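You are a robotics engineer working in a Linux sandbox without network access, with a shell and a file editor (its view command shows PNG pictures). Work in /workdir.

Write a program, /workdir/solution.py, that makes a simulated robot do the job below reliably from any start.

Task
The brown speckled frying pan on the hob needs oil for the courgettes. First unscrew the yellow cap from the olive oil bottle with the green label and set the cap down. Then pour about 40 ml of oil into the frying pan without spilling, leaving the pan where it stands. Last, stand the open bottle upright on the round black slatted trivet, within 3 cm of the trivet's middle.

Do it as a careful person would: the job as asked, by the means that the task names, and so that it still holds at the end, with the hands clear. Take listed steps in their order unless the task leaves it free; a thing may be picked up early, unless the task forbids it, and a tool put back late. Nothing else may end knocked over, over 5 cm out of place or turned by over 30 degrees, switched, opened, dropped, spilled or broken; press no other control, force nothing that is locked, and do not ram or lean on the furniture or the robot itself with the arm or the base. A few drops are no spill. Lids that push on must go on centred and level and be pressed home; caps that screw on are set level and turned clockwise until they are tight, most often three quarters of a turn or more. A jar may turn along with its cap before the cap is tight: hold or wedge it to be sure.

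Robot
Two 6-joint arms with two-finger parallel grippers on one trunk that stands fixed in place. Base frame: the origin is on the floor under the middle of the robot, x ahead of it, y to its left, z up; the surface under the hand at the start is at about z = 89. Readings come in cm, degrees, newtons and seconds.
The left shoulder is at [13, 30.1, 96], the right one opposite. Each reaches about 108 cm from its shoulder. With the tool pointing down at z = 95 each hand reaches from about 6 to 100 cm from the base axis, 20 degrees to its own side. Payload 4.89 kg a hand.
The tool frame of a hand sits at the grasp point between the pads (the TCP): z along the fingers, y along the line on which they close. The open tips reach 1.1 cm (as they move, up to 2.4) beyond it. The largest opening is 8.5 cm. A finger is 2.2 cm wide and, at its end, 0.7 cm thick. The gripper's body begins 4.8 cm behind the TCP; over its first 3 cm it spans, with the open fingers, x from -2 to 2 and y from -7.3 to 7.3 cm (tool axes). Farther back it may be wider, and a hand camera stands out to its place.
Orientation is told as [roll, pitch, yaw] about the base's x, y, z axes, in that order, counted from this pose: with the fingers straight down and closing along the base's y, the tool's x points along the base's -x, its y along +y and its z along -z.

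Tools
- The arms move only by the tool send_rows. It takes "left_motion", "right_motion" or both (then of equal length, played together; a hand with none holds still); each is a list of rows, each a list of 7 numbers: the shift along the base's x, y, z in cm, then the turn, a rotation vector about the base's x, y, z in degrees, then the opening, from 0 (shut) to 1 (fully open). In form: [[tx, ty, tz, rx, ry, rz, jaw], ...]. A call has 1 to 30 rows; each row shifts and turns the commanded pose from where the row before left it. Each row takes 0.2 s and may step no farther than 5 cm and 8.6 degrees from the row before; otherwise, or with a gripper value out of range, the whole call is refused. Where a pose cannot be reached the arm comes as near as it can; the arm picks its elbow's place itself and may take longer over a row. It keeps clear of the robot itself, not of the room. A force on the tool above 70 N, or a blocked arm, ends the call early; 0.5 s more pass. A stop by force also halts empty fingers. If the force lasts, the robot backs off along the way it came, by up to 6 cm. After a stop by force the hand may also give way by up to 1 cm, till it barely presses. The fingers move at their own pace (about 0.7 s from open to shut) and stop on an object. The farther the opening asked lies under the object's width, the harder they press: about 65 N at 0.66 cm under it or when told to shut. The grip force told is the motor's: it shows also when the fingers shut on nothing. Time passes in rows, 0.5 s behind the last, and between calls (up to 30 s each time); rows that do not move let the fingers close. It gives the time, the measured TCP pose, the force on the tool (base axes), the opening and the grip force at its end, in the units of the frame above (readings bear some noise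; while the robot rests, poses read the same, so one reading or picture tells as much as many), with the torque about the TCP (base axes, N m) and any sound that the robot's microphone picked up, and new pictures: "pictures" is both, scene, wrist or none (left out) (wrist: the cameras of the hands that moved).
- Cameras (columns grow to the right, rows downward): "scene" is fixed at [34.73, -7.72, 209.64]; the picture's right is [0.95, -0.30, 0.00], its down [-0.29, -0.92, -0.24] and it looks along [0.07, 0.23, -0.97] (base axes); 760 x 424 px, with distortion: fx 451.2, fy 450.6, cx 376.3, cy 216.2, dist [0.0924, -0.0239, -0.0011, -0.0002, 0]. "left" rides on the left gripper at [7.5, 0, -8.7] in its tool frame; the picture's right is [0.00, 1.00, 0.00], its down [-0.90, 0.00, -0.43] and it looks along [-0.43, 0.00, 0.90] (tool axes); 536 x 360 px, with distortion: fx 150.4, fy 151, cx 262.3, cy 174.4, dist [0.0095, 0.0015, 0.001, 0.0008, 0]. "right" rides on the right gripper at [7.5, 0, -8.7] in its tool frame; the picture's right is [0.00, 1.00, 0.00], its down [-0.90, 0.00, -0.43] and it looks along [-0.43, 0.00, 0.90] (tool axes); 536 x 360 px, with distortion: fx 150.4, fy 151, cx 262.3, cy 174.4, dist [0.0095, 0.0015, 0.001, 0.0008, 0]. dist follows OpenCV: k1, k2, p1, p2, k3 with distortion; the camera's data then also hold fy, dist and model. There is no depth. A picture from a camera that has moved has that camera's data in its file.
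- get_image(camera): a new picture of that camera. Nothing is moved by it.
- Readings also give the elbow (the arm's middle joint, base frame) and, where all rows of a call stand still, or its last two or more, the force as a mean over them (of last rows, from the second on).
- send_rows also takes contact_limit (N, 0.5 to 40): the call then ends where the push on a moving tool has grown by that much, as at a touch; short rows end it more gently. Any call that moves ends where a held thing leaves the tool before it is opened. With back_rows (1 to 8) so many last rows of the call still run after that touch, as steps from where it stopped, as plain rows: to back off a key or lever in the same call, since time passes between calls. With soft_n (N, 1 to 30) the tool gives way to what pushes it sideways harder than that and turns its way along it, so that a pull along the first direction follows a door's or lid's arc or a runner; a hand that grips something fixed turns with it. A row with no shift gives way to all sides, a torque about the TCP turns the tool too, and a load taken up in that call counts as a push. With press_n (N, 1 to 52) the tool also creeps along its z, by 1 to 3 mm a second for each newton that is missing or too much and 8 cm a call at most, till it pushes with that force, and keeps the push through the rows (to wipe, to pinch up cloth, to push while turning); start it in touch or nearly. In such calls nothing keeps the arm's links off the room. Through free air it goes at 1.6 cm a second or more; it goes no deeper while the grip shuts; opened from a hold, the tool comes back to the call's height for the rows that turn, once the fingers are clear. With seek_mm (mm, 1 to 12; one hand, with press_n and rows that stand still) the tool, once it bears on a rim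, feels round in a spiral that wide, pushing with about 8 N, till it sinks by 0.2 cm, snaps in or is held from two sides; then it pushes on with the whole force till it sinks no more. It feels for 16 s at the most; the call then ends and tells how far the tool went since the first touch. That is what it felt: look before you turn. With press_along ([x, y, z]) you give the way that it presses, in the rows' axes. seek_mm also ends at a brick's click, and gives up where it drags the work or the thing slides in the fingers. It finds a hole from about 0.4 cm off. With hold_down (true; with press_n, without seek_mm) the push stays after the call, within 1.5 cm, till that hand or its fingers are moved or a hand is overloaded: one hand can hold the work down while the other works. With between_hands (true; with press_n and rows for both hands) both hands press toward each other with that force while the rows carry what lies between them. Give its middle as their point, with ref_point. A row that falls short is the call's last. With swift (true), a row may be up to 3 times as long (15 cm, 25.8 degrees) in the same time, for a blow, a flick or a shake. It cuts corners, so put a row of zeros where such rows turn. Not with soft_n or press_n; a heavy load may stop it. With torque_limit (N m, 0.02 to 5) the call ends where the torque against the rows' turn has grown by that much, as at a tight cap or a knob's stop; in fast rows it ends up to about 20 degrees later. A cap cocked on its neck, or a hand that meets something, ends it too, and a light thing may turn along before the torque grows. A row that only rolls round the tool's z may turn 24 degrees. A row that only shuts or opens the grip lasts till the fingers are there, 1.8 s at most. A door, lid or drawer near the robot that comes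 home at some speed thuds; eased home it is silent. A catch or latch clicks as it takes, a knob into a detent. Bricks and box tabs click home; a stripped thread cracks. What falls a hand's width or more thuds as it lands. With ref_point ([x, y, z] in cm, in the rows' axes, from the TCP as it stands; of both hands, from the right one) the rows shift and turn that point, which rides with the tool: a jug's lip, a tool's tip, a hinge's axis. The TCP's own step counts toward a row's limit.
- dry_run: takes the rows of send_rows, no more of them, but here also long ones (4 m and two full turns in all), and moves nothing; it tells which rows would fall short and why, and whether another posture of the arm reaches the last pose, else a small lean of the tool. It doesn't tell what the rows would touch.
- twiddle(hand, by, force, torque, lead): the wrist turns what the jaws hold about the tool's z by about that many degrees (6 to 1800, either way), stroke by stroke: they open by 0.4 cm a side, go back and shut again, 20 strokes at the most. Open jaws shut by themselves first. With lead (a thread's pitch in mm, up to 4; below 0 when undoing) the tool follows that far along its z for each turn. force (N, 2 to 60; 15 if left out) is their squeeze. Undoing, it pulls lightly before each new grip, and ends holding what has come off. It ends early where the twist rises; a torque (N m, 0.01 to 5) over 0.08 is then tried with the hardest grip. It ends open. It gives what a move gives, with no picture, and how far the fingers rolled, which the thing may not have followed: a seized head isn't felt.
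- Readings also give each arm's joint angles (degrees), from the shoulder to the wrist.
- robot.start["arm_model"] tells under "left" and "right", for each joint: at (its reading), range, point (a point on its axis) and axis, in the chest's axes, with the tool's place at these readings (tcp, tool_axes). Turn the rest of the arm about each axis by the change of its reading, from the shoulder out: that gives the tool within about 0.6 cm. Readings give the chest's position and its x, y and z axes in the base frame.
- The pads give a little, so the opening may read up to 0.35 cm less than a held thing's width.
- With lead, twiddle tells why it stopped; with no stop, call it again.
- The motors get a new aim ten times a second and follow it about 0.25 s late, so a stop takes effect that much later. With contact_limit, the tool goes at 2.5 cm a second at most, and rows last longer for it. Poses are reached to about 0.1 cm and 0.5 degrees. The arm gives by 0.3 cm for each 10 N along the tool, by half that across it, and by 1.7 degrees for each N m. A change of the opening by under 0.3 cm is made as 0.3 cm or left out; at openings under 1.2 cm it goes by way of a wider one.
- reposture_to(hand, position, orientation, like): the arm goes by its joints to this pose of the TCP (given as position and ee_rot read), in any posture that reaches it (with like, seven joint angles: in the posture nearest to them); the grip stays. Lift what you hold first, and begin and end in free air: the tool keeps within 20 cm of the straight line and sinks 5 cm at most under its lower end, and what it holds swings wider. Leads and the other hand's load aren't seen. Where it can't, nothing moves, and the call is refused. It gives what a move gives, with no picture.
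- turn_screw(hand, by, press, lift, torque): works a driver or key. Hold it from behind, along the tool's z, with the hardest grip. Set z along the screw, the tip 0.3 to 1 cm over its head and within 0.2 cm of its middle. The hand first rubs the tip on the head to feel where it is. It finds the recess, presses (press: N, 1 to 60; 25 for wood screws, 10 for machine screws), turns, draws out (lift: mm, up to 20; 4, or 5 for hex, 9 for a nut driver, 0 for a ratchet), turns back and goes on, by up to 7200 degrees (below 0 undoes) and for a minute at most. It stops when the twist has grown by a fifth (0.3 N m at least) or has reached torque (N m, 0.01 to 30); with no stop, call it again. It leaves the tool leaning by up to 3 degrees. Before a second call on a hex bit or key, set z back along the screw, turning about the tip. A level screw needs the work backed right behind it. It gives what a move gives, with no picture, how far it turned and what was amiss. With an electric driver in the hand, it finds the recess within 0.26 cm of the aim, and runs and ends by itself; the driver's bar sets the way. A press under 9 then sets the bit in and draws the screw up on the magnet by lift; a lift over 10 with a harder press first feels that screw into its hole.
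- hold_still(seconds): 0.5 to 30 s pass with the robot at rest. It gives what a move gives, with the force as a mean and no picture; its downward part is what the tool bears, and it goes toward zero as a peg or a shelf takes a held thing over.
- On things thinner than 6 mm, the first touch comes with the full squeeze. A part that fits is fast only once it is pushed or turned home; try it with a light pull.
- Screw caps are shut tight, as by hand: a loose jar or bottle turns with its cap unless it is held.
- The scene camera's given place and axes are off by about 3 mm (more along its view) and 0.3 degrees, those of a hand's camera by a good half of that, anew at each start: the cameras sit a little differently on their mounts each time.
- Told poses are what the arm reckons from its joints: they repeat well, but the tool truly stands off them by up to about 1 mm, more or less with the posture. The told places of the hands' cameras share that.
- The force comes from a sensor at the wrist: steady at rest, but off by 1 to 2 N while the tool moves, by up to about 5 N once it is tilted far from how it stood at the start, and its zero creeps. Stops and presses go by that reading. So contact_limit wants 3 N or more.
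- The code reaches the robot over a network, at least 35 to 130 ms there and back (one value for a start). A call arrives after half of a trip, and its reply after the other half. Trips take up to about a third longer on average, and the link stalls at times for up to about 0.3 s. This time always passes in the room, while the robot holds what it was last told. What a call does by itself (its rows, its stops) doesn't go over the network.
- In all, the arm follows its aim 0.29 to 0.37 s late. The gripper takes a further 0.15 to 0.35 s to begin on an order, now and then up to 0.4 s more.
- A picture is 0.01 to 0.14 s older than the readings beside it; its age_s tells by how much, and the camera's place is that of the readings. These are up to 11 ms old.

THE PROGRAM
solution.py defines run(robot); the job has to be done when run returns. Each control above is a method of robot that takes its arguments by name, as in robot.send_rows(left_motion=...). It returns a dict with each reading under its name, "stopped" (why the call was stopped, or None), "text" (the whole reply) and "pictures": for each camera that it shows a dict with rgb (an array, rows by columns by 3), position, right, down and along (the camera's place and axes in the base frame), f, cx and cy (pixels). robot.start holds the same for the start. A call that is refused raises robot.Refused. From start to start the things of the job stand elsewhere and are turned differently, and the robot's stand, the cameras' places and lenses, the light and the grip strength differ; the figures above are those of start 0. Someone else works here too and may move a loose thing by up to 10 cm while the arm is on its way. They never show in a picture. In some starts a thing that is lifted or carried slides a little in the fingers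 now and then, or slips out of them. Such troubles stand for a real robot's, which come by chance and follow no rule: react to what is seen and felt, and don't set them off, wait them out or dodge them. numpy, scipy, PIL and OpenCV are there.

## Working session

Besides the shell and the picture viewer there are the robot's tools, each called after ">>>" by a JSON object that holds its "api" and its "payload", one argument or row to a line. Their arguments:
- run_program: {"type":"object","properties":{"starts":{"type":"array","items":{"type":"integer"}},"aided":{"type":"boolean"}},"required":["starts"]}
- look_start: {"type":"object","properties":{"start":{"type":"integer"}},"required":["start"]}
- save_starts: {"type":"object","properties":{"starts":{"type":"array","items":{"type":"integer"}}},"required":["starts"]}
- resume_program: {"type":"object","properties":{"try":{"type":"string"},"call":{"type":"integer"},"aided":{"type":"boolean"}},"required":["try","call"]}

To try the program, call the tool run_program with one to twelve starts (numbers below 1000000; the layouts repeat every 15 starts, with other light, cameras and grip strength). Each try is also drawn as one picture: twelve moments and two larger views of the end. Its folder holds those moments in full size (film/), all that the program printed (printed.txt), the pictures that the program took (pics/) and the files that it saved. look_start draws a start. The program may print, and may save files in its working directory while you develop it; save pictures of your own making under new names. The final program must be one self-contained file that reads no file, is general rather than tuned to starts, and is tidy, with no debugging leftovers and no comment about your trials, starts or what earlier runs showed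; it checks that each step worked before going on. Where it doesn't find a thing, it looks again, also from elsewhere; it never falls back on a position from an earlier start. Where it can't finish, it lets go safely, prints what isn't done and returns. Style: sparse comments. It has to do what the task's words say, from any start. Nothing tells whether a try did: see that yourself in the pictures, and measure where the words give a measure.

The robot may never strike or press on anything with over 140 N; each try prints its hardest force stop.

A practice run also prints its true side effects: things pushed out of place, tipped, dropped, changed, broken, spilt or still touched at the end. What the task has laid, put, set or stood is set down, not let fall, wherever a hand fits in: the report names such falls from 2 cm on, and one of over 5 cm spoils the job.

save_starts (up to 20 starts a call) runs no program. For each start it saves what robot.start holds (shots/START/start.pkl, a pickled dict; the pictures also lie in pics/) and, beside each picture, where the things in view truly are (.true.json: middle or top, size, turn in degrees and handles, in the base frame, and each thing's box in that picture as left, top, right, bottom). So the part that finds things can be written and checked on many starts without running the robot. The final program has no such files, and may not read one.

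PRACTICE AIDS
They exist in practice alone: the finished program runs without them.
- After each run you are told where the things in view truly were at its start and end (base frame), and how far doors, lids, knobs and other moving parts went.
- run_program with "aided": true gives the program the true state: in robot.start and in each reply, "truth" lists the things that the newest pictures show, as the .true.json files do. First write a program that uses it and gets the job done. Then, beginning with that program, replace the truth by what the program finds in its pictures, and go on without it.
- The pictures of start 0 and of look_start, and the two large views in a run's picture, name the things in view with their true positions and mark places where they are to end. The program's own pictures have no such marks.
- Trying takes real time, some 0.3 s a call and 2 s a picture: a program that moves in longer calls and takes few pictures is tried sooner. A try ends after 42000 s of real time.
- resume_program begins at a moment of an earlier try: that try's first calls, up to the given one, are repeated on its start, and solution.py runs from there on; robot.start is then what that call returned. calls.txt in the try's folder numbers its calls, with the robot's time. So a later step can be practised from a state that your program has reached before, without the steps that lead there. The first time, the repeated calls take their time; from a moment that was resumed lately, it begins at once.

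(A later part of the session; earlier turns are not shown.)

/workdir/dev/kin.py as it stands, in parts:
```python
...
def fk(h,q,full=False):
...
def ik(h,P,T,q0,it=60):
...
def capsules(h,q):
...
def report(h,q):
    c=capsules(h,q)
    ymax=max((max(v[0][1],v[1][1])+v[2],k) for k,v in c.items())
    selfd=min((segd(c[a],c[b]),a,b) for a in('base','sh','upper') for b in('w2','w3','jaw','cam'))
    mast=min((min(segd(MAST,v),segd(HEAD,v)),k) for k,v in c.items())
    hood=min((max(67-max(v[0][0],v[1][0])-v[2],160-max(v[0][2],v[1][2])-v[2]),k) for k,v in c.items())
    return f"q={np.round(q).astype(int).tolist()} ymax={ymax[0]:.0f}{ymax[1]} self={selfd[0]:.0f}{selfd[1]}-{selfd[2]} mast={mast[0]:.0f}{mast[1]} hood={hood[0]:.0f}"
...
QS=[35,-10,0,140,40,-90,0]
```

```bash
cd /workdir/dev && cat > lib.py <<'EOF'
import numpy as np
from scipy.spatial.transform import Rotation as Rot
R0=np.diag([-1.,1,-1])
def rv(v): return Rot.from_rotvec(np.radians(v)).as_matrix()
def side(yaw,roll=0,pitch=0):
    return rv([0,0,yaw])@rv([0,pitch,0])@rv([roll,0,0])@np.array([[0,0,1.],[0,-1,0],[1,0,0]])
def top(yaw): return rv([0,0,yaw])@R0
def euler(R): return Rot.from_matrix(R@R0.T).as_euler('xyz',degrees=True).tolist()
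class Bot:
    def __init__(s,robot):
        s.r=robot; s.last=robot.start; s.jaw={h:(1.0 if robot.start[h+'_gripper_width']>8.3 else 0.0) for h in('left','right')}
    def pose(s,h):
        return np.array(s.last[h+'_position'],float),Rot.from_euler('xyz',s.last[h+'_ee_rot'],degrees=True).as_matrix()@R0
    def brief(s,tag,h):
        r=s.last
        print(tag,'t',r['clock'],r[h+'_position'],r[h+'_ee_rot'],'F',r[h+'_contact_force'],'T',r[h+'_wrist_torque'],'w',r[h+'_gripper_width'],r[h+'_finger_force'],'q',r[h+'_joint angles'],'stop',r['stopped'])
    def rows(s,h,P=None,R=None,step=3.0,turn=6.0):
        p,r=s.pose(h)
        d=np.zeros(3) if P is None else np.asarray(P,float)-p
        w=np.zeros(3) if R is None else np.degrees(Rot.from_matrix(R@r.T).as_rotvec())
        n=int(max(1,np.ceil(np.linalg.norm(d)/step),np.ceil(np.linalg.norm(w)/turn)))
        return [[*(d/n),*(w/n),s.jaw[h]] for _ in range(n)]
    def send(s,h,rows,**k):
        for i in range(0,len(rows),30):
            kk=dict(k)
            if i+30<len(rows): kk.pop('pictures',None)
            s.last=s.r.send_rows(**{h+'_motion':[[float(x) for x in r] for r in rows[i:i+30]]},**kk)
            if s.last['stopped']: break
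        return s.last
    def move(s,h,P=None,R=None,step=3.0,turn=6.0,**k):
        return s.send(h,s.rows(h,P,R,step,turn),**k)
    def grip(s,h,jaw,**k):
        s.jaw[h]=jaw
        return s.send(h,[[0,0,0,0,0,0,jaw]],**k)
    def still(s,t):
        s.last=s.r.hold_still(seconds=t); return s.last
def truth(r,name):
    tr=r['truth']
    if isinstance(tr,dict): tr=tr.get('things',tr)
    return [t for t in tr if t['name']==name]
EOF
cat > e1.py <<'EOF'
def run(robot):
    b=Bot(robot)
    print(type(robot.start['truth']),robot.start['truth'])
    for t in (0.5,0.5,2,2,10,10,30):
        r=b.still(t); print(t,r['clock'],r['left_contact_force'],r['left_wrist_torque'],r['right_contact_force'],r['right_wrist_torque'])
    print(r['text']); print(list(r.keys()))
    cap=np.array(truth(robot.start,'lid')[0]['centre'])
    b.move('left',[cap[0],cap[1],126],top(0),pictures='wrist'); b.brief('above','left'); print(b.last['text'])
    b.move('left',[cap[0],cap[1],116.3],step=2,contact_limit=8,pictures='wrist'); b.brief('at','left')
    b.grip('left',0,pictures='wrist'); b.brief('grip','left')
    b.move('left',[cap[0],cap[1],118.3],step=0.5); b.brief('lift','left')
    for t in (0.5,0.5,2,2,10,10):
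        r=b.still(t); print(t,r['clock'],r['left_contact_force'],r['left_wrist_torque'])
    b.move('left',[41,14,118.3],step=1.5); b.brief('carried','left')
    b.move('left',[41,14,115.3],step=0.3,contact_limit=9); b.brief('down','left'); print(b.last['text'])
    b.grip('left',1); b.move('left',[41,14,128],pictures='both'); b.brief('up','left')
    print(b.last['truth'])
EOF
cat lib.py e1.py > ../solution.py
```

```text
(no output)
```

>>> {"api": "run_program", "payload": {
  "starts": [0],
  "aided": true
}}

```text
start 0: the program ran to its end; ended at 106 s after 21 calls; force stops 0; side effects: none; picture: runs/002_start0/film.png
truly, at the start (base frame, cm): olive oil bottle middle [40.9, 23.3, 102.9], turned 61.0 degrees; frying pan middle [85.6, 43.0, 97.2], turned 159.0 degrees; trivet top [41.1, -2.2, 90.8], turned -149.0 degrees; yellow gas valve middle [47.0, 55.9, 116.8], turned to 0.0 degrees (shut 0.0, open 90.0); lid middle [40.9, 23.3, 116.1], turned 61.0 degrees; straight courgette middle [38.6, -39.9, 91.5], turned -90.0 degrees; courgette slice middle [59.6, -37.2, 92.7], turned -118.0 degrees; front left knob middle [55.4, 32.4, 91.7], turned to 0.0 degrees (shut 0.0, open 170.0); courgette slice middle [59.1, -40.2, 92.2], turned -133.0 degrees; courgette slice middle [61.7, -36.4, 92.6], turned -128.0 degrees; courgette slice middle [62.5, -36.4, 92.5], turned -128.0 degrees; courgette slice middle [58.2, -42.9, 91.3], turned -73.0 degrees
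truly, at the end (base frame, cm): olive oil bottle middle [41.0, 14.1, 102.9], turned 61.0 degrees; frying pan middle [85.6, 43.0, 97.2], turned 159.0 degrees; trivet top [41.1, -2.2, 90.8], turned -149.0 degrees; lid middle [41.0, 14.1, 116.1], turned 61.0 degrees; straight courgette middle [38.6, -39.9, 91.5], turned -90.0 degrees; middle knob middle [55.4, 16.4, 91.7], turned to 0.0 degrees (shut 0.0, open 170.0); back right knob middle [55.4, 8.4, 91.7], turned to 0.0 degrees (shut 0.0, open 170.0); back left knob middle [55.4, 24.4, 91.7], turned to 0.0 degrees (shut 0.0, open 170.0); trivet middle [41.1, -2.2, 89.9], turned -149.0 degrees; front right knob middle [55.4, 0.4, 91.7], turned to 0.0 degrees (shut 0.0, open 170.0); courgette slice middle [59.6, -37.2, 92.7], turned -118.0 degrees; hood fan switch middle [66.1, 11.9, 162.2], slid to 0.0 (shut 0.0, open 2.0); courgette slice middle [59.1, -40.2, 92.2], turned -133.0 degrees; hood light switch middle [66.1, 20.9, 162.2], slid to 2.0 (shut 0.0, open 2.0); front left knob middle [55.4, 32.4, 91.7], turned to 0.0 degrees (shut 0.0, open 170.0); courgette slice middle [61.7, -36.4, 92.6], turned -128.0 degrees
truly, parts that move: yellow gas valve turns from 0 (shut) to 90 (open) degrees: 0 at the start, 0 to 0 on the way, 0 at the end; front left knob turns from 0 (shut) to 170 (open) degrees: 0 at the start, 0 to 0 on the way, 0 at the end; back left knob turns from 0 (shut) to 170 (open) degrees: 0 at the start, 0 to 0 on the way, 0 at the end; middle knob turns from 0 (shut) to 170 (open) degrees: 0 at the start, 0 to 0 on the way, 0 at the end; back right knob turns from 0 (shut) to 170 (open) degrees: 0 at the start, 0 to 0 on the way, 0 at the end; front right knob turns from 0 (shut) to 170 (open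) degrees: 0 at the start, 0 to 0 on the way, 0 at the end; oven mode dial turns from 0 (shut) to 270 (open) degrees: 0 at the start, 0 to 0 on the way, 0 at the end; hood fan switch slides from 0 (shut) to 20 (open) mm: 0 at the start, 0 to 0 on the way, 0 at the end
, 7.6, 27.8], 'yaw': 61.0, 'tilt': 0, 'foot_top_z': [89.0, 116.8]}, {'name': 'frying pan', 'centre': [85.6, 43.0, 97.2], 'size': [47.3, 28.3, 7.4], 'yaw': 159.0, 'tilt': 0, 'foot_top_z': [93.5, 100.9], 'handles': [[72.4, 48.0, 99.1]]}, {'name': 'trivet', 'top': [41.1, -2.2, 90.8], 'size': [12.2, 12.2], 'yaw': -149.0}, {'name': 'lid', 'centre': [41.0, 14.1, 116.1], 'size': [3.3, 3.3, 2.0], 'yaw': 61.0, 'tilt': 0, 'foot_top_z': [115.1, 117.1]}, {'name': 'straight courgette', 'centre': [38.6, -39.9, 91.5], 'size': [23.7, 5.2, 5.3], 'yaw': -90.0, 'tilt': 15, 'foot_top_z': [88.2, 94.8]}, {'name': 'middle knob', 'centre': [55.4, 16.4, 91.7], 'handles': [[55.4, 16.4, 92.5]], 'moves': 'turns', 'axis': [0.0, 0.0, 1.0], 'pivot': [55.4, 16.4, 90.4], 'now': 0.0, 'shut_open': [0.0, 170.0]}, {'name': 'back right knob', 'centre': [55.4, 8.4, 91.7], 'handles': [[55.4, 8.4, 92.5]], 'moves': 'turns', 'axis': [0.0, 0.0, 1.0], 'pivot': [55.4, 8.4, 90.4], 'now': 0.0, 'shut_open': [0.0, 170.0]}, {'name': 'back left knob', 'centre': [55.4, 24.4, 91.7], 'handles': [[55.4, 24.4, 92.5]], 'moves': 'turns', 'axis': [0.0, 0.0, 1.0], 'pivot': [55.4, 24.4, 90.4], 'now': 0.0, 'shut_open': [0.0, 170.0]}, {'name': 'trivet', 'centre': [41.1, -2.2, 89.9], 'size': [18.0, 18.0, 1.8], 'yaw': -149.0, 'tilt': 0, 'foot_top_z': [89.0, 90.8]}, {'name': 'front right knob', 'centre': [55.4, 0.4, 91.7], 'handles': [[55.4, 0.4, 92.5]], 'moves': 'turns', 'axis': [0.0, 0.0, 1.0], 'pivot': [55.4, 0.4, 90.4], 'now': 0.0, 'shut_open': [0.0, 170.0]}, {'name':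 'courgette slice', 'centre': [59.6, -37.2, 92.7], 'size': [3.5, 3.1, 0.2], 'yaw': -118.0, 'tilt': 29, 'foot_top_z': [91.6, 93.9]}, {'name': 'hood fan switch', 'centre': [66.1, 11.9, 162.2], 'handles': [[65.9, 11.9, 162.2]], 'moves': 'slides', 'axis': [0.0, -1.0, 0.0], 'now': 0.0, 'shut_open': [0.0, 2.0]}, {'name': 'courgette slice', 'centre': [59.1, -40.2, 92.2], 'size': [4.9, 4.7, 0.3], 'yaw': -133.0, 'tilt': 14, 'foot_top_z': [91.3, 93.1]}, {'name': 'hood light switch', 'centre': [66.1, 20.9, 162.2], 'handles': [[65.9, 20.9, 162.2]], 'moves': 'slides', 'axis': [0.0, -1.0, 0.0], 'now': 2.0, 'shut_open': [0.0, 2.0]}, {'name': 'front left knob', 'centre': [55.4, 32.4, 91.7], 'handles': [[55.4, 32.4, 92.5]], 'moves': 'turns', 'axis': [0.0, 0.0, 1.0], 'pivot': [55.4, 32.4, 90.4], 'now': 0.0, 'shut_open': [0.0, 170.0]}, {'name': 'courgette slice', 'centre': [61.7, -36.4, 92.6], 'size': [4.1, 3.9, 0.3], 'yaw': -128.0, 'tilt': 17, 'foot_top_z': [91.7, 93.6]}]
```

```bash
cd /workdir/runs/002_start0; ls . pics film; cut -c1-600 printed.txt | head -90; cat calls.txt | cut -c1-200
```

```text
.:
calls.txt
film
film.png
pics
printed.txt
solution.py

film:
00_0s.png
01_7s.png
02_18s.png
03_29s.png
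04_59s.png
05_66s.png
06_77s.png
07_88s.png
08_98s.png
09_105s.png
10_106s.png
11_106s.png

pics:
000_left.json
000_left.png
000_right.json
000_right.png
000_scene.json
000_scene.png
012_left.json
012_left.png
013_left.json
013_left.png
015_left.json
015_left.png
031_left.json
031_left.png
031_scene.json
031_scene.png
<class 'list'> [{'name': 'olive oil bottle', 'centre': [40.9, 23.3, 102.9], 'size': [7.6, 7.6, 27.8], 'yaw': 61.0, 'tilt': 0, 'foot_top_z': [89.0, 116.8]}, {'name': 'frying pan', 'centre': [85.6, 43.0, 97.2], 'size': [47.3, 28.3, 7.4], 'yaw': 159.0, 'tilt': 0, 'foot_top_z': [93.5, 100.9], 'handles': [[72.4, 48.0, 99.1]]}, {'name': 'trivet', 'top': [41.1, -2.2, 90.8], 'size': [12.2, 12.2], 'yaw': -149.0}, {'name': 'yellow gas valve', 'centre': [47.0, 55.9, 116.8], 'handles': [[47.0, 55.8, 118.5]], 'moves': 'turns', 'axis': [0.0, -1.0, 0.0], 'pivot': [47.0, 55.9, 112.0], 'now': 0.0, 'shut_open':
0.5 1.1 [0.2, 0.3, 0.1] [-0.05, 0.02, 0.0] [0.0, -0.1, -0.1] [0.02, -0.01, 0.0]
0.5 2.2 [0.0, 0.1, 0.0] [-0.01, -0.01, 0.0] [0.0, 0.1, 0.0] [-0.02, 0.0, 0.0]
2 4.8 [-0.3, 0.0, 0.2] [0.0, -0.04, 0.0] [-0.1, 0.2, 0.0] [-0.03, -0.02, 0.0]
2 7.4 [-0.3, 0.0, -0.2] [-0.01, -0.04, 0.0] [0.0, 0.2, -0.2] [-0.01, 0.0, 0.0]
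10 18.0 [-0.2, -0.1, 0.1] [0.02, -0.02, 0.0] [0.0, 0.0, -0.1] [0.0, 0.0, 0.01]
10 28.6 [-0.1, 0.3, 0.0] [-0.04, -0.01, 0.0] [0.2, -0.2, -0.1] [0.03, 0.03, -0.01]
30 59.2 [0.1, 0.1, 0.2] [0.0, 0.02, 0.0] [0.0, -0.1, 0.0] [0.01, -0.01, 0.01]
clock: 59.2
left_position: [35.1, 43.67, 127.89]
left_ee_rot: [0.0, 0.0, 0.0]
left_contact_force: [0.1, 0.1, 0.2]
left_mean force: [-0.05, -0.05, -0.14]
left_wrist_torque: [0.0, 0.02, 0.0]
left_gripper_width: 8.53
left_finger_force: 0.0
left_joint angles: [-30.7, -26.4, 0.0, 89.0, 62.6, 90.0, -30.7]
left_elbow: [-9.9, 31.69, 134.1]
right_position: [38.41, -28.18, 127.86]
right_ee_rot: [0.0, 0.0, -0.2]
right_contact_force: [0.0, -0.1, 0.0]
right_mean force: [0.06, -0.07, -0.08]
right_wrist_torque: [0.01, -0.01, 0.01]
right_gripper_width: 8.53
right_finger_force: 0.1
right_joint angles: [0.7, -18.3, 0.0, 84.6, 66.3, 89.9, 0.8]
right_elbow: [-7.3, -41.52, 136.41]
chest position: [0.02, -0.0, 96.0]
chest axes: [[1.0, 0.0, 0.0], [0.0, 1.0, 0.0], [0.0, 0.0, 1.0]]
['stopped', 'text', 'clock', 'left_position', 'left_ee_rot', 'left_contact_force', 'left_mean force', 'left_wrist_torque', 'left_gripper_width', 'left_finger_force', 'left_joint angles', 'left_elbow', 'right_position', 'right_ee_rot', 'right_contact_force', 'right_mean force', 'right_wrist_torque', 'right_gripper_width', 'right_finger_force', 'right_joint angles', 'right_elbow', 'chest position', 'chest axes', 'truth', 'pictures']
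above t 61.5 [40.9, 23.23, 126.0] [0.2, 0.0, 0.0] F [0.1, -0.2, -0.3] T [-0.02, 0.01, 0.01] w 8.53 0.1 q [8.6, -13.2, 0.0, 84.1, 70.8, 90.1, 8.6] stop None
clock: 61.5
left_position: [40.9, 23.23, 126.0]
left_ee_rot: [0.2, 0.0, 0.0]
left_contact_force: [0.1, -0.2, -0.3]
left_wrist_torque: [-0.02, 0.01, 0.01]
left_gripper_width: 8.53
left_finger_force: 0.1
left_joint angles: [8.6, -13.2, 0.0, 84.1, 70.8, 90.1, 8.6]
left_elbow: [-3.71, 42.79, 137.39]
right_position: [38.41, -28.18, 127.86]
right_ee_rot: [0.0, 0.0, -0.2]
right_contact_force: [0.2, 0.1, -0.2]
right_wrist_torque: [-0.01, 0.02, 0.01]
right_gripper_width: 8.53
right_finger_force: 0.0
right_joint angles: [0.7, -18.3, 0.0, 84.6, 66.3, 90.0, 0.9]
right_elbow: [-7.3, -41.52, 136.41]
left joints allow a turn about the tool's z of: [180.0, -160.0]
chest position: [0.02, -0.0, 96.0]
chest axes: [[1.0, 0.0, 0.0], [0.0, 1.0, 0.0], [0.0, 0.0, 1.0]]
at t 66.1 [40.88, 23.32, 116.28] [0.0, 0.0, 0.0] F [-0.1, -0.3, 0.2] T [0.03, -0.05, 0.0] w 8.53 0.0 q [8.4, -16.1, 0.0, 100.7, 84.6, 90.0, 8.4] stop None
grip t 68.1 [40.88, 23.3, 116.29] [-0.1, 0.0, 0.0] F [-0.1, -1.5, 0.4] T [0.03, -0.07, -0.02] w 3.23 64.6 q [8.3, -16.1, 0.0, 100.7, 84.6, 89.9, 8.3] stop None
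lift t 69.8 [40.9, 23.35, 118.34] [0.0, 0.0, 0.0] F [0.2, -0.4, -7.0] T [0.03, 0.03, -0.01] w 3.23 64.9 q [8.3, -15.8, 0.0, 97.5, 81.7, 90.0, 8.3] stop None
0.5 70.9 [0.3, -0.5, -7.3] [0.05, 0.05, -0.01]
0.5 72.0 [0.2, -0.5, -7.1] [0.05, 0.03, -0.01]
2 74.6 [-0.1, -0.4, -7.3] [0.04, -0.02, -0.01]
2 77.2 [0.0, -0.4, -7.0] [0.03, -0.01, -0.02]
10 87.8 [0.0, -0.6, -7.5] [0.06, 0.0, -0.02]
10 98.4 [0.2, -0.5, -7.2] [0.05, 0.03, -0.02]
carried t 100.5 [40.9, 13.92, 118.28] [0.0, 0.0, 0.0] F [0.0, -0.3, -8.0] T [0.03, 0.02, 0.01] w 3.23 65.2 q [21.4, -8.4, 0.0, 91.9, 83.5, 90.0, 21.4] stop None
down t 103.1 [40.97, 14.02, 116.31] [0.0, 0.0, 0.0] F [-0.9, 0.1, -4.7] T [0.0, -0.09, 0.03] w 3.23 65.3 q [21.2, -8.6, 0.0, 95.0, 86.3, 90.0, 21.2] stop stopped in row 10 (left hand): the force on the tool changed by as much as was asked; the commanded pose now lies on the row's line, as far along as the tool got
clock: 103.1
left_position: [40.97, 14.02, 116.31]
left_ee_rot: [0.0, 0.0, 0.0]
left_contact_force: [-0.9, 0.1, -4.7]
left_wrist_torque: [0.0, -0.09, 0.03]
left_gripper_width: 3.23
left_finger_force: 65.3
left_joint angles: [21.2, -8.6, 0.0, 95.0, 86.3, 90.0, 21.2]
left_elbow: [-0.2, 43.7, 137.99]
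right_position: [38.42, -28.18, 127.86]
right_ee_rot: [0.0, 0.0, -0.2]
right_contact_force: [0.3, 0.6, -0.4]
right_wrist_torque: [-0.08, 0.04, 0.01]
right_gripper_width: 8.53
right_finger_force: 0.1
right_joint angles: [0.7, -18.3, 0.0, 84.6, 66.3, 90.0, 0.8]
right_elbow: [-7.3, -41.52, 136.41]
left joints allow a turn about the tool's z of: [190.0, -150.0]
chest position: [0.03, -0.0, 96.0]
chest axes: [[1.0, 0.0, -0.0001], [0.0, 1.0, -0.0001], [0.0001, 0.0001, 1.0]]
stopped in row 10 (left hand): the force on the tool changed by as much as was asked; the commanded pose now lies on the row's line, as far along as the tool got
up t 106.1 [40.97, 14.03, 127.94] [-0.1, -0.1, 0.0] F [-0.2, -0.5, -0.2] T [0.06, -0.04, -0.01] w 8.53 0.0 q [21.2, -5.4, 0.0, 74.8, 69.4, 90.0, 21.2] stop None
[{'name': 'olive oil bottle', 'centre': [41.0, 14.1, 102.9], 'size': [7.6, 7.6, 27.8], 'yaw': 61.0, 'tilt': 0, 'foot_top_z': [89.0, 116.8]}, {'name': 'frying pan', 'centre': [85.6, 43.0, 97.2], 'size': [47.3, 28.3, 7.4], 'yaw': 159.0, 'tilt': 0, 'foot_top_z': [93.5, 100.9], 'handles': [[72.4, 48.0, 99.1]]}, {'name': 'trivet', 'top': [41.1, -2.2, 90.8], 'size': [12.2, 12.2], 'yaw': -149.0}, {'name': 'lid', 'centre': [41.0, 14.1, 116.1], 'size': [3.3, 3.3, 2.0], 'yaw': 61.0, 'tilt': 0, 'foot_top_z': [115.1, 117.1]}, {'name': 'straight courgette', 'centre': [38.6, -39.9, 91.5], 'size': [23.7, 5.2
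1 1.1 s hold_still
2 2.2 s hold_still
3 4.8 s hold_still
4 7.4 s hold_still
5 18.0 s hold_still
6 28.6 s hold_still
7 59.2 s hold_still
8 61.5 s send_rows
9 66.1 s send_rows
10 68.1 s send_rows
11 69.8 s send_rows
12 70.9 s hold_still
13 72.0 s hold_still
14 74.6 s hold_still
15 77.2 s hold_still
16 87.8 s hold_still
17 98.4 s hold_still
18 100.5 s send_rows
19 103.1 s send_rows
20 104.6 s send_rows
21 106.1 s send_rows
```

View /workdir/runs/002_start0/film.png

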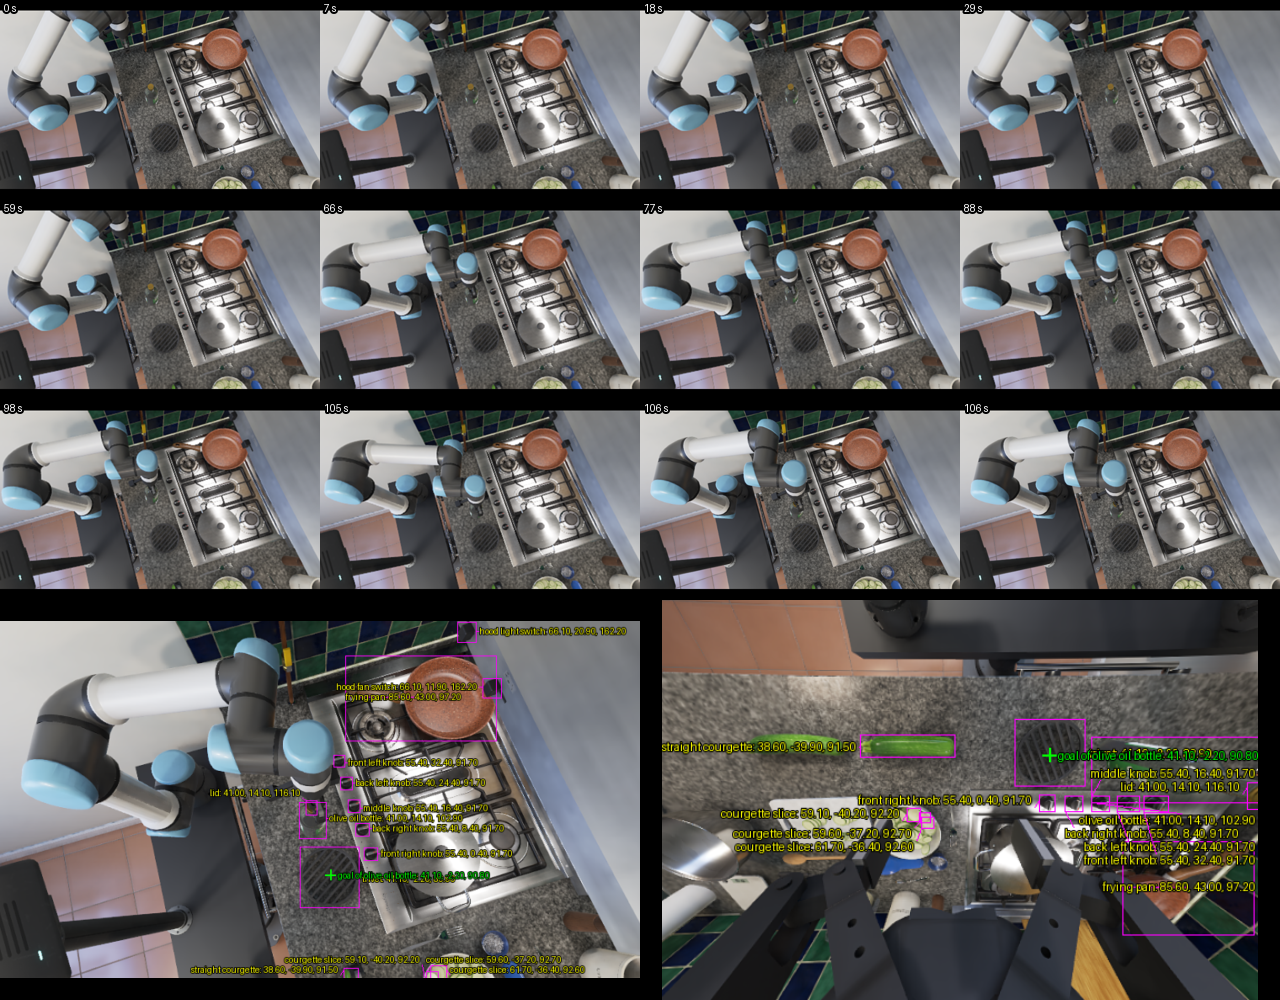

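```bash
cd /workdir/dev && python3 -c "
from kin import *
QT=[20,-5,0,75,70,90,20]
def test(P0,R0_,P1,R1):
    q0,ok0=ik('left',P0,R0_,QT); q1,ok1=ik('left',P1,R1,QS)
    print(ok0,ok1)
    for t in np.linspace(0,1,7):
        q=q0+(q1-q0)*t; p,T=fk('left',q); c=capsules('left',q)
        d=np.array(P1,float)-P0; u=np.clip((p-P0)@d/(d@d),0,1)
        print(np.round(p),round(np.linalg.norm(p-P0-u*d)),'zmin',round(min(min(v[0][2],v[1][2])-v[2] for k,v in c.items() if k not in('base','sh','upper'))),'xmax',round(max(max(v[0][0],v[1][0])+v[2] for k,v in c.items())),report('left',q))
test(np.array([38,14,130.]),top(0),[42,10,130],side(-20))
test(np.array([38,10,130.]),top(0),[40,5,130],side(-35))
test(np.array([36,5,130.]),top(0),[45,5,130],side(-20))
"
```

```text
True True
[ 38.  14. 130.] 0 zmin 129 xmax 42 q=[23, -7, 0, 73, 66, 90, 23] ymax=49elbow self=28upper-w2 mast=16elbow hood=25
[ 26.   4. 130.] 15 zmin 127 xmax 41 q=[24, -10, 0, 78, 54, 58, 19] ymax=50elbow self=28upper-w2 mast=17elbow hood=26
[ 19.  -3. 136.] 26 zmin 131 xmax 39 q=[26, -12, 0, 84, 42, 26, 15] ymax=51elbow self=28upper-w2 mast=17cam hood=28
[ 21.  -8. 142.] 30 zmin 131 xmax 36 q=[27, -14, 0, 89, 30, -6, 11] ymax=52elbow self=29upper-w2 mast=18cam hood=31
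[ 29.  -8. 144.] 26 zmin 130 xmax 36 q=[28, -17, 0, 94, 18, -38, 8] ymax=53elbow self=29upper-w2 mast=19sh hood=31
[ 38.  -2. 139.] 15 zmin 128 xmax 43 q=[30, -19, 0, 99, 6, -69, 4] ymax=54elbow self=26upper-w3 mast=19sh hood=24
[ 42.  10. 130.] 0 zmin 126 xmax 45 q=[31, -21, 0, 105, -6, -101, 0] ymax=55elbow self=23upper-w3 mast=19w2 hood=28
True True
[ 38.  10. 130.] 0 zmin 129 xmax 42 q=[28, -4, 0, 70, 66, 90, 28] ymax=48sh self=28upper-w2 mast=15elbow hood=25
[ 26.   3. 129.] 14 zmin 126 xmax 41 q=[28, -7, 0, 76, 54, 61, 23] ymax=50elbow self=28upper-w2 mast=16elbow hood=26
[ 19.  -3. 134.] 23 zmin 130 xmax 40 q=[28, -9, 0, 81, 42, 32, 19] ymax=51elbow self=28upper-w2 mast=17cam hood=27
[ 19.  -8. 140.] 26 zmin 131 xmax 36 q=[28, -12, 0, 87, 30, 3, 14] ymax=52elbow self=29upper-w2 mast=17tipa hood=31
[ 25.  -9. 142.] 23 zmin 131 xmax 34 q=[29, -15, 0, 93, 18, -26, 9] ymax=53elbow self=29upper-w2 mast=19sh hood=33
[ 34.  -5. 138.] 14 zmin 128 xmax 39 q=[29, -18, 0, 99, 6, -55, 5] ymax=54elbow self=27upper-w3 mast=19sh hood=28
[ 40.   5. 130.] 0 zmin 126 xmax 44 q=[29, -21, 0, 105, -6, -84, 0] ymax=55elbow self=23upper-w3 mast=19sh hood=28
True True
[ 36.   5. 130.] 0 zmin 129 xmax 40 q=[35, 0, 0, 67, 66, 90, 35] ymax=48sh self=28upper-w2 mast=15elbow hood=27
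[ 23.  -2. 130.] 15 zmin 127 xmax 40 q=[35, -2, 0, 72, 55, 57, 29] ymax=48sh self=28upper-w2 mast=16elbow hood=27
[ 17.  -9. 136.] 25 zmin 132 xmax 39 q=[35, -4, 0, 77, 43, 24, 23] ymax=49elbow self=28upper-w2 mast=16cam hood=28
[ 19. -13. 143.] 28 zmin 132 xmax 38 q=[36, -6, 0, 83, 31, -8, 17] ymax=50elbow self=29upper-w2 mast=18tipa hood=29
[ 29. -14. 144.] 25 zmin 132 xmax 37 q=[36, -8, 0, 88, 20, -41, 12] ymax=51elbow self=29upper-w2 mast=19elbow hood=30
[ 40.  -8. 139.] 15 zmin 128 xmax 44 q=[36, -10, 0, 93, 8, -74, 6] ymax=52elbow self=28upper-w3 mast=20elbow hood=23
[ 45.   5. 130.] 0 zmin 126 xmax 48 q=[37, -12, 0, 99, -4, -107, 0] ymax=53elbow self=25upper-w3 mast=20sh hood=26
```

```bash
cd /workdir/dev && cat > e2.py <<'EOF'
def run(robot):
    b=Bot(robot)
    b.move('left',[38,10,130],top(0))
    R=side(-20)
    try:
        b.last=robot.reposture_to(hand='left',position=[45,5,130],orientation=euler(R),like=[37,-12,0,99,-4,-107,0]); b.brief('rep','left'); print(b.last['text'].splitlines()[-1])
    except robot.Refused as e:
        print('refused',e); return
    B=np.array([41.0,14.05,101.0]); R=side(-5)
    b.move('left',B-10*R[:,2]+[0,0,22],R); b.brief('pre0','left')
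    b.move('left',B-10*R[:,2],R,pictures='both'); b.brief('pre','left')
    b.move('left',B-6*R[:,2],R,pictures='wrist'); b.brief('pre2','left')
    b.move('left',B,R,step=1,contact_limit=4,pictures='wrist'); b.brief('at','left')
    b.grip('left',0,pictures='wrist'); b.brief('grip','left')
    b.move('right',[41,14.05,125],top(90),pictures='both'); b.brief('rabove','right')
    b.move('right',[41,14.05,116.6],step=2,contact_limit=8,pictures='both'); b.brief('rat','right')
    b.last=robot.twiddle(hand='right',by=-900,force=60,torque=2.5,lead=-3); print(b.last['text'])
    b.brief('tw','right'); b.brief('tw','left')
    b.last=robot.get_image(camera='left')
    b.last=robot.get_image(camera='right')
    print(truth(b.last,'lid'))
EOF
cat lib.py e2.py > ../solution.py
```

```text
(no output)
```

>>> {"api": "resume_program", "payload": {
  "try": "002_start0",
  "call": 21,
  "aided": true
}}

```text
start 0: the program ran to its end; ended at 156 s after 12 calls; force stops 0; side effects: olive oil is still touched; olive oil/cap is still touched; picture: runs/003_start0/film.png
truly, at the start (base frame, cm): olive oil bottle middle [40.9, 23.3, 102.9], turned 61.0 degrees; frying pan middle [85.6, 43.0, 97.2], turned 159.0 degrees; trivet top [41.1, -2.2, 90.8], turned -149.0 degrees; yellow gas valve middle [47.0, 55.9, 116.8], turned to 0.0 degrees (shut 0.0, open 90.0); lid middle [40.9, 23.3, 116.1], turned 61.0 degrees; straight courgette middle [38.6, -39.9, 91.5], turned -90.0 degrees; courgette slice middle [59.6, -37.2, 92.7], turned -118.0 degrees; front left knob middle [55.4, 32.4, 91.7], turned to 0.0 degrees (shut 0.0, open 170.0); courgette slice middle [59.1, -40.2, 92.2], turned -133.0 degrees; courgette slice middle [61.7, -36.4, 92.6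], turned -128.0 degrees; courgette slice middle [62.5, -36.4, 92.5], turned -128.0 degrees; courgette slice middle [58.2, -42.9, 91.3], turned -73.0 degrees
truly, at the end (base frame, cm): olive oil bottle middle [41.0, 14.1, 102.9], turned 61.0 degrees; frying pan middle [85.6, 43.0, 97.2], turned 159.0 degrees; trivet top [41.1, -2.2, 90.8], turned -149.0 degrees; lid middle [40.9, 14.0, 116.9], turned -8.0 degrees; middle knob middle [55.4, 16.4, 91.7], turned to 0.0 degrees (shut 0.0, open 170.0); back right knob middle [55.4, 8.4, 91.7], turned to 0.0 degrees (shut 0.0, open 170.0); trivet middle [41.1, -2.2, 89.9], turned -149.0 degrees; back left knob middle [55.4, 24.4, 91.7], turned to 0.0 degrees (shut 0.0, open 170.0); front right knob middle [55.4, 0.4, 91.7], turned to 0.0 degrees (shut 0.0, open 170.0); front left knob middle [55.4, 32.4, 91.7], turned to 0.0 degrees (shut 0.0, open 170.0); oven temperature dial middle [21.7, -0.6, 79.6], turned to 0.0 degrees (shut 0.0, open 260.0); steel lid middle [71.3, -5.8, 103.8], turned -90.0 degrees; steel pot middle [71.3, -5.8, 97.7], turned -87.0 degrees; tiny burner cap middle [71.3, 39.9, 91.9], turned -90.0 degrees; wok burner head middle [71.3, 39.9, 91.2], turned -90.0 degrees; yellow gas valve middle [47.0, 55.9, 116.8], turned to 0.0 degrees (shut 0.0, open 90.0)
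truly, parts that move: yellow gas valve turns from 0 (shut) to 90 (open) degrees: 0 at the start, 0 to 0 on the way, 0 at the end; front left knob turns from 0 (shut) to 170 (open) degrees: 0 at the start, 0 to 0 on the way, 0 at the end; back left knob turns from 0 (shut) to 170 (open) degrees: 0 at the start, 0 to 0 on the way, 0 at the end; middle knob turns from 0 (shut) to 170 (open) degrees: 0 at the start, 0 to 0 on the way, 0 at the end; back right knob turns from 0 (shut) to 170 (open) degrees: 0 at the start, 0 to 0 on the way, 0 at the end; front right knob turns from 0 (shut) to 170 (open) degrees: 0 at the start, 0 to 0 on the way, 0 at the end; oven mode dial turns from 0 (shut) to 270 (open) degrees: 0 at the start, 0 to 0 on the way, 0 at the end; hood fan switch slides from 0 (shut) to 20 (open) mm: 0 at the start, 0 to 0 on the way, 0 at the end
ked (forearm on something outside); the commanded pose is now the measured one
pre t 115.3 [32.39, 14.01, 121.79] [-100.0, 89.6, 73.8] F [0.1, -4.6, 1.7] T [-0.08, 0.17, 0.55] w 8.53 0.0 q [52.9, -24.3, 0.0, 118.6, 4.4, -136.6, -0.4] stop stopped in row 3 (left hand): the arm was blocked; the commanded pose is now the measured one
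pre2 t 117.4 [35.01, 14.64, 100.99] [17.6, 89.8, -167.4] F [-0.3, -4.7, 1.7] T [-0.07, 0.17, 0.6] w 8.53 0.1 q [47.7, -8.7, 0.0, 142.1, 43.0, -132.7, 0.3] stop None
at t 120.6 [41.1, 13.99, 101.0] [139.5, 89.8, -45.5] F [-0.8, -4.6, 1.4] T [-0.07, 0.13, 0.6] w 8.53 0.0 q [38.5, -4.5, 0.0, 138.9, 44.6, -123.5, 0.0] stop None
grip t 122.7 [41.09, 14.02, 100.99] [129.1, 89.7, -55.9] F [-1.1, -4.5, 1.5] T [-0.17, 0.13, 0.69] w 7.48 63.8 q [38.5, -4.5, 0.0, 138.9, 44.7, -123.5, 0.1] stop None
rabove t 126.6 [40.92, 14.03, 125.0] [-0.2, -0.1, 90.2] F [-0.4, 0.4, -0.5] T [-0.03, -0.09, 0.0] w 8.53 0.0 q [46.4, 25.5, 0.0, 42.2, 67.9, 90.1, -43.8] stop None
rat t 130.7 [41.05, 14.06, 116.6] [-0.1, -0.1, 90.1] F [0.0, 0.0, 0.3] T [0.02, 0.01, 0.02] w 8.53 0.1 q [46.3, 21.9, 0.0, 60.3, 82.4, 90.0, -43.8] stop None
clock: 155.2
left_position: [41.08, 14.03, 100.99]
left_ee_rot: [124.3, 89.8, -60.7]
left_contact_force: [-0.9, -4.1, 1.2]
left_wrist_torque: [-0.08, 0.01, 0.58]
left_gripper_width: 7.48
left_finger_force: 63.8
left_joint angles: [38.5, -4.5, 0.0, 138.9, 44.6, -123.5, 0.1]
left_elbow: [2.91, 43.51, 138.38]
right_position: [41.02, 14.08, 117.43]
right_ee_rot: [-0.2, -0.2, -160.2]
right_contact_force: [0.1, 0.2, -0.3]
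right_wrist_torque: [-0.02, 0.02, -0.01]
right_gripper_width: 3.15
right_finger_force: 62.8
right_joint angles: [46.2, 22.2, 0.0, 58.6, 80.7, 89.7, -153.6]
right_elbow: [16.6, -29.91, 135.4]
chest position: [0.02, -0.0, 96.0]
chest axes: [[1.0, 0.0, 0.0], [0.0, 1.0, 0.0], [0.0, 0.0, 1.0]]
stops so far: 2
fingers rolled: -290.0
strokes: 3
stopped: it has come off its thread and is still held
tw t 155.2 [41.02, 14.08, 117.43] [-0.2, -0.2, -160.2] F [0.1, 0.2, -0.3] T [-0.02, 0.02, -0.01] w 3.15 62.8 q [46.2, 22.2, 0.0, 58.6, 80.7, 89.7, -153.6] stop it has come off its thread and is still held
tw t 155.2 [41.08, 14.03, 100.99] [124.3, 89.8, -60.7] F [-0.9, -4.1, 1.2] T [-0.08, 0.01, 0.58] w 7.48 63.8 q [38.5, -4.5, 0.0, 138.9, 44.6, -123.5, 0.1] stop it has come off its thread and is still held
[{'name': 'lid', 'centre': [40.9, 14.0, 116.9], 'size': [3.3, 3.3, 2.0], 'yaw': -8.0, 'tilt': 0, 'foot_top_z': [115.9, 117.9]}]
```

```bash
cd /workdir/runs/003_start0; head -4 printed.txt; tail -13 calls.txt; ls pics film
```

```text
rep t 112.0 [44.99, 5.0, 129.97] [-54.2, 89.9, 105.6] F [0.1, -4.5, 0.7] T [-0.04, -0.02, 0.54] w 8.53 0.2 q [36.4, -12.3, 0.0, 98.6, -3.7, -106.2, -0.1] stop None
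chest axes: [[1.0, 0.0, 0.0], [0.0, 1.0, 0.0], [0.0, 0.0, 1.0]]
21 106.1 s send_rows
22 107.3 s send_rows
23 112.0 s reposture_to
24 114.2 s send_rows
25 115.3 s send_rows
26 117.4 s send_rows
27 120.6 s send_rows
28 122.7 s send_rows
29 126.6 s send_rows
30 130.7 s send_rows
31 155.2 s twiddle
32 155.3 s get_image
33 155.4 s get_image
film:
00_0s.png
01_18s.png
02_29s.png
03_66s.png
04_77s.png
05_88s.png
06_105s.png
07_106s.png
08_115s.png
09_127s.png
10_131s.png
11_156s.png

pics:
032_left.json
032_left.png
032_scene.json
032_scene.png
037_left.json
037_left.png
037_scene.json
037_scene.png
038_left.json
038_left.png
039_left.json
039_left.png
040_left.json
040_left.png
042_right.json
042_right.png
042_scene.json
042_scene.png
043_right.json
043_right.png
043_scene.json
043_scene.png
046_left.json
046_left.png
047_right.json
047_right.png
```

View /workdir/runs/003_start0/film.png

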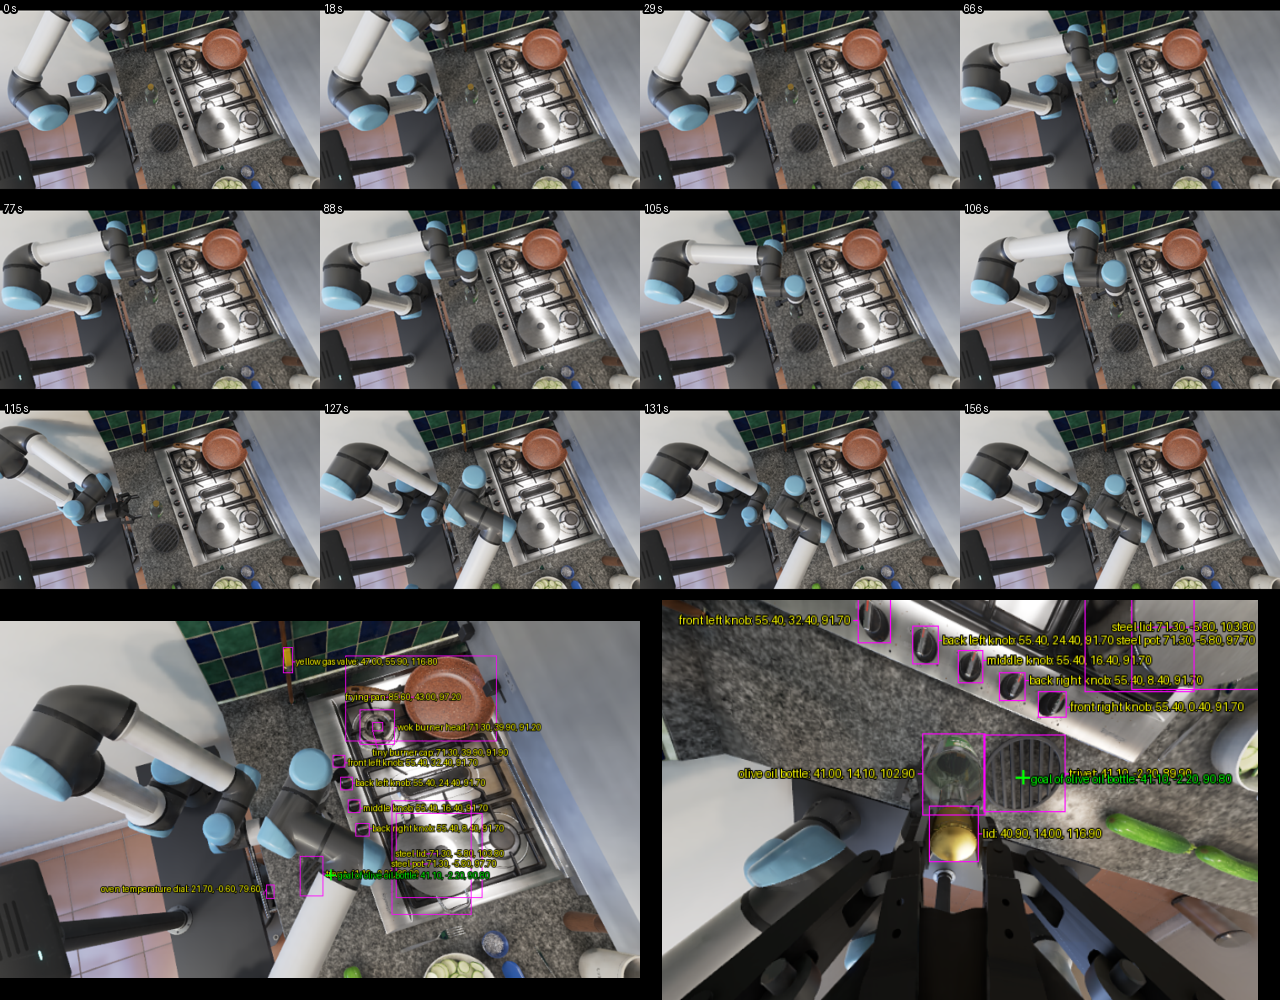

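```bash
cd /workdir/dev && cat > mont.py <<'EOF'
import sys
from PIL import Image, ImageDraw
out,cols,scale=sys.argv[1],int(sys.argv[2]),float(sys.argv[3]); fs=sys.argv[4:]
ims=[]
for f in fs:
    crop=None
    if '@' in f: f,c=f.split('@'); crop=tuple(int(x) for x in c.split(','))
    im=Image.open(f).convert('RGB')
    if crop: im=im.crop(crop)
    im=im.resize((int(im.width*scale),int(im.height*scale)),Image.LANCZOS)
    ImageDraw.Draw(im).text((3,3),'/'.join(f.split('/')[-3::2]),fill=(255,255,0)); ims.append(im)
w=max(i.width for i in ims);h=max(i.height for i in ims)
W=Image.new('RGB',(w*cols,h*((len(ims)+cols-1)//cols)))
for k,im in enumerate(ims): W.paste(im,((k%cols)*w,(k//cols)*h))
W.save(out)
EOF
P=../runs/003_start0/pics; python3 mont.py /tmp/a.png 3 1 $P/037_left.png $P/038_left.png $P/040_left.png $P/042_right.png $P/043_right.png $P/046_left.png
```

```text
(no output)
```

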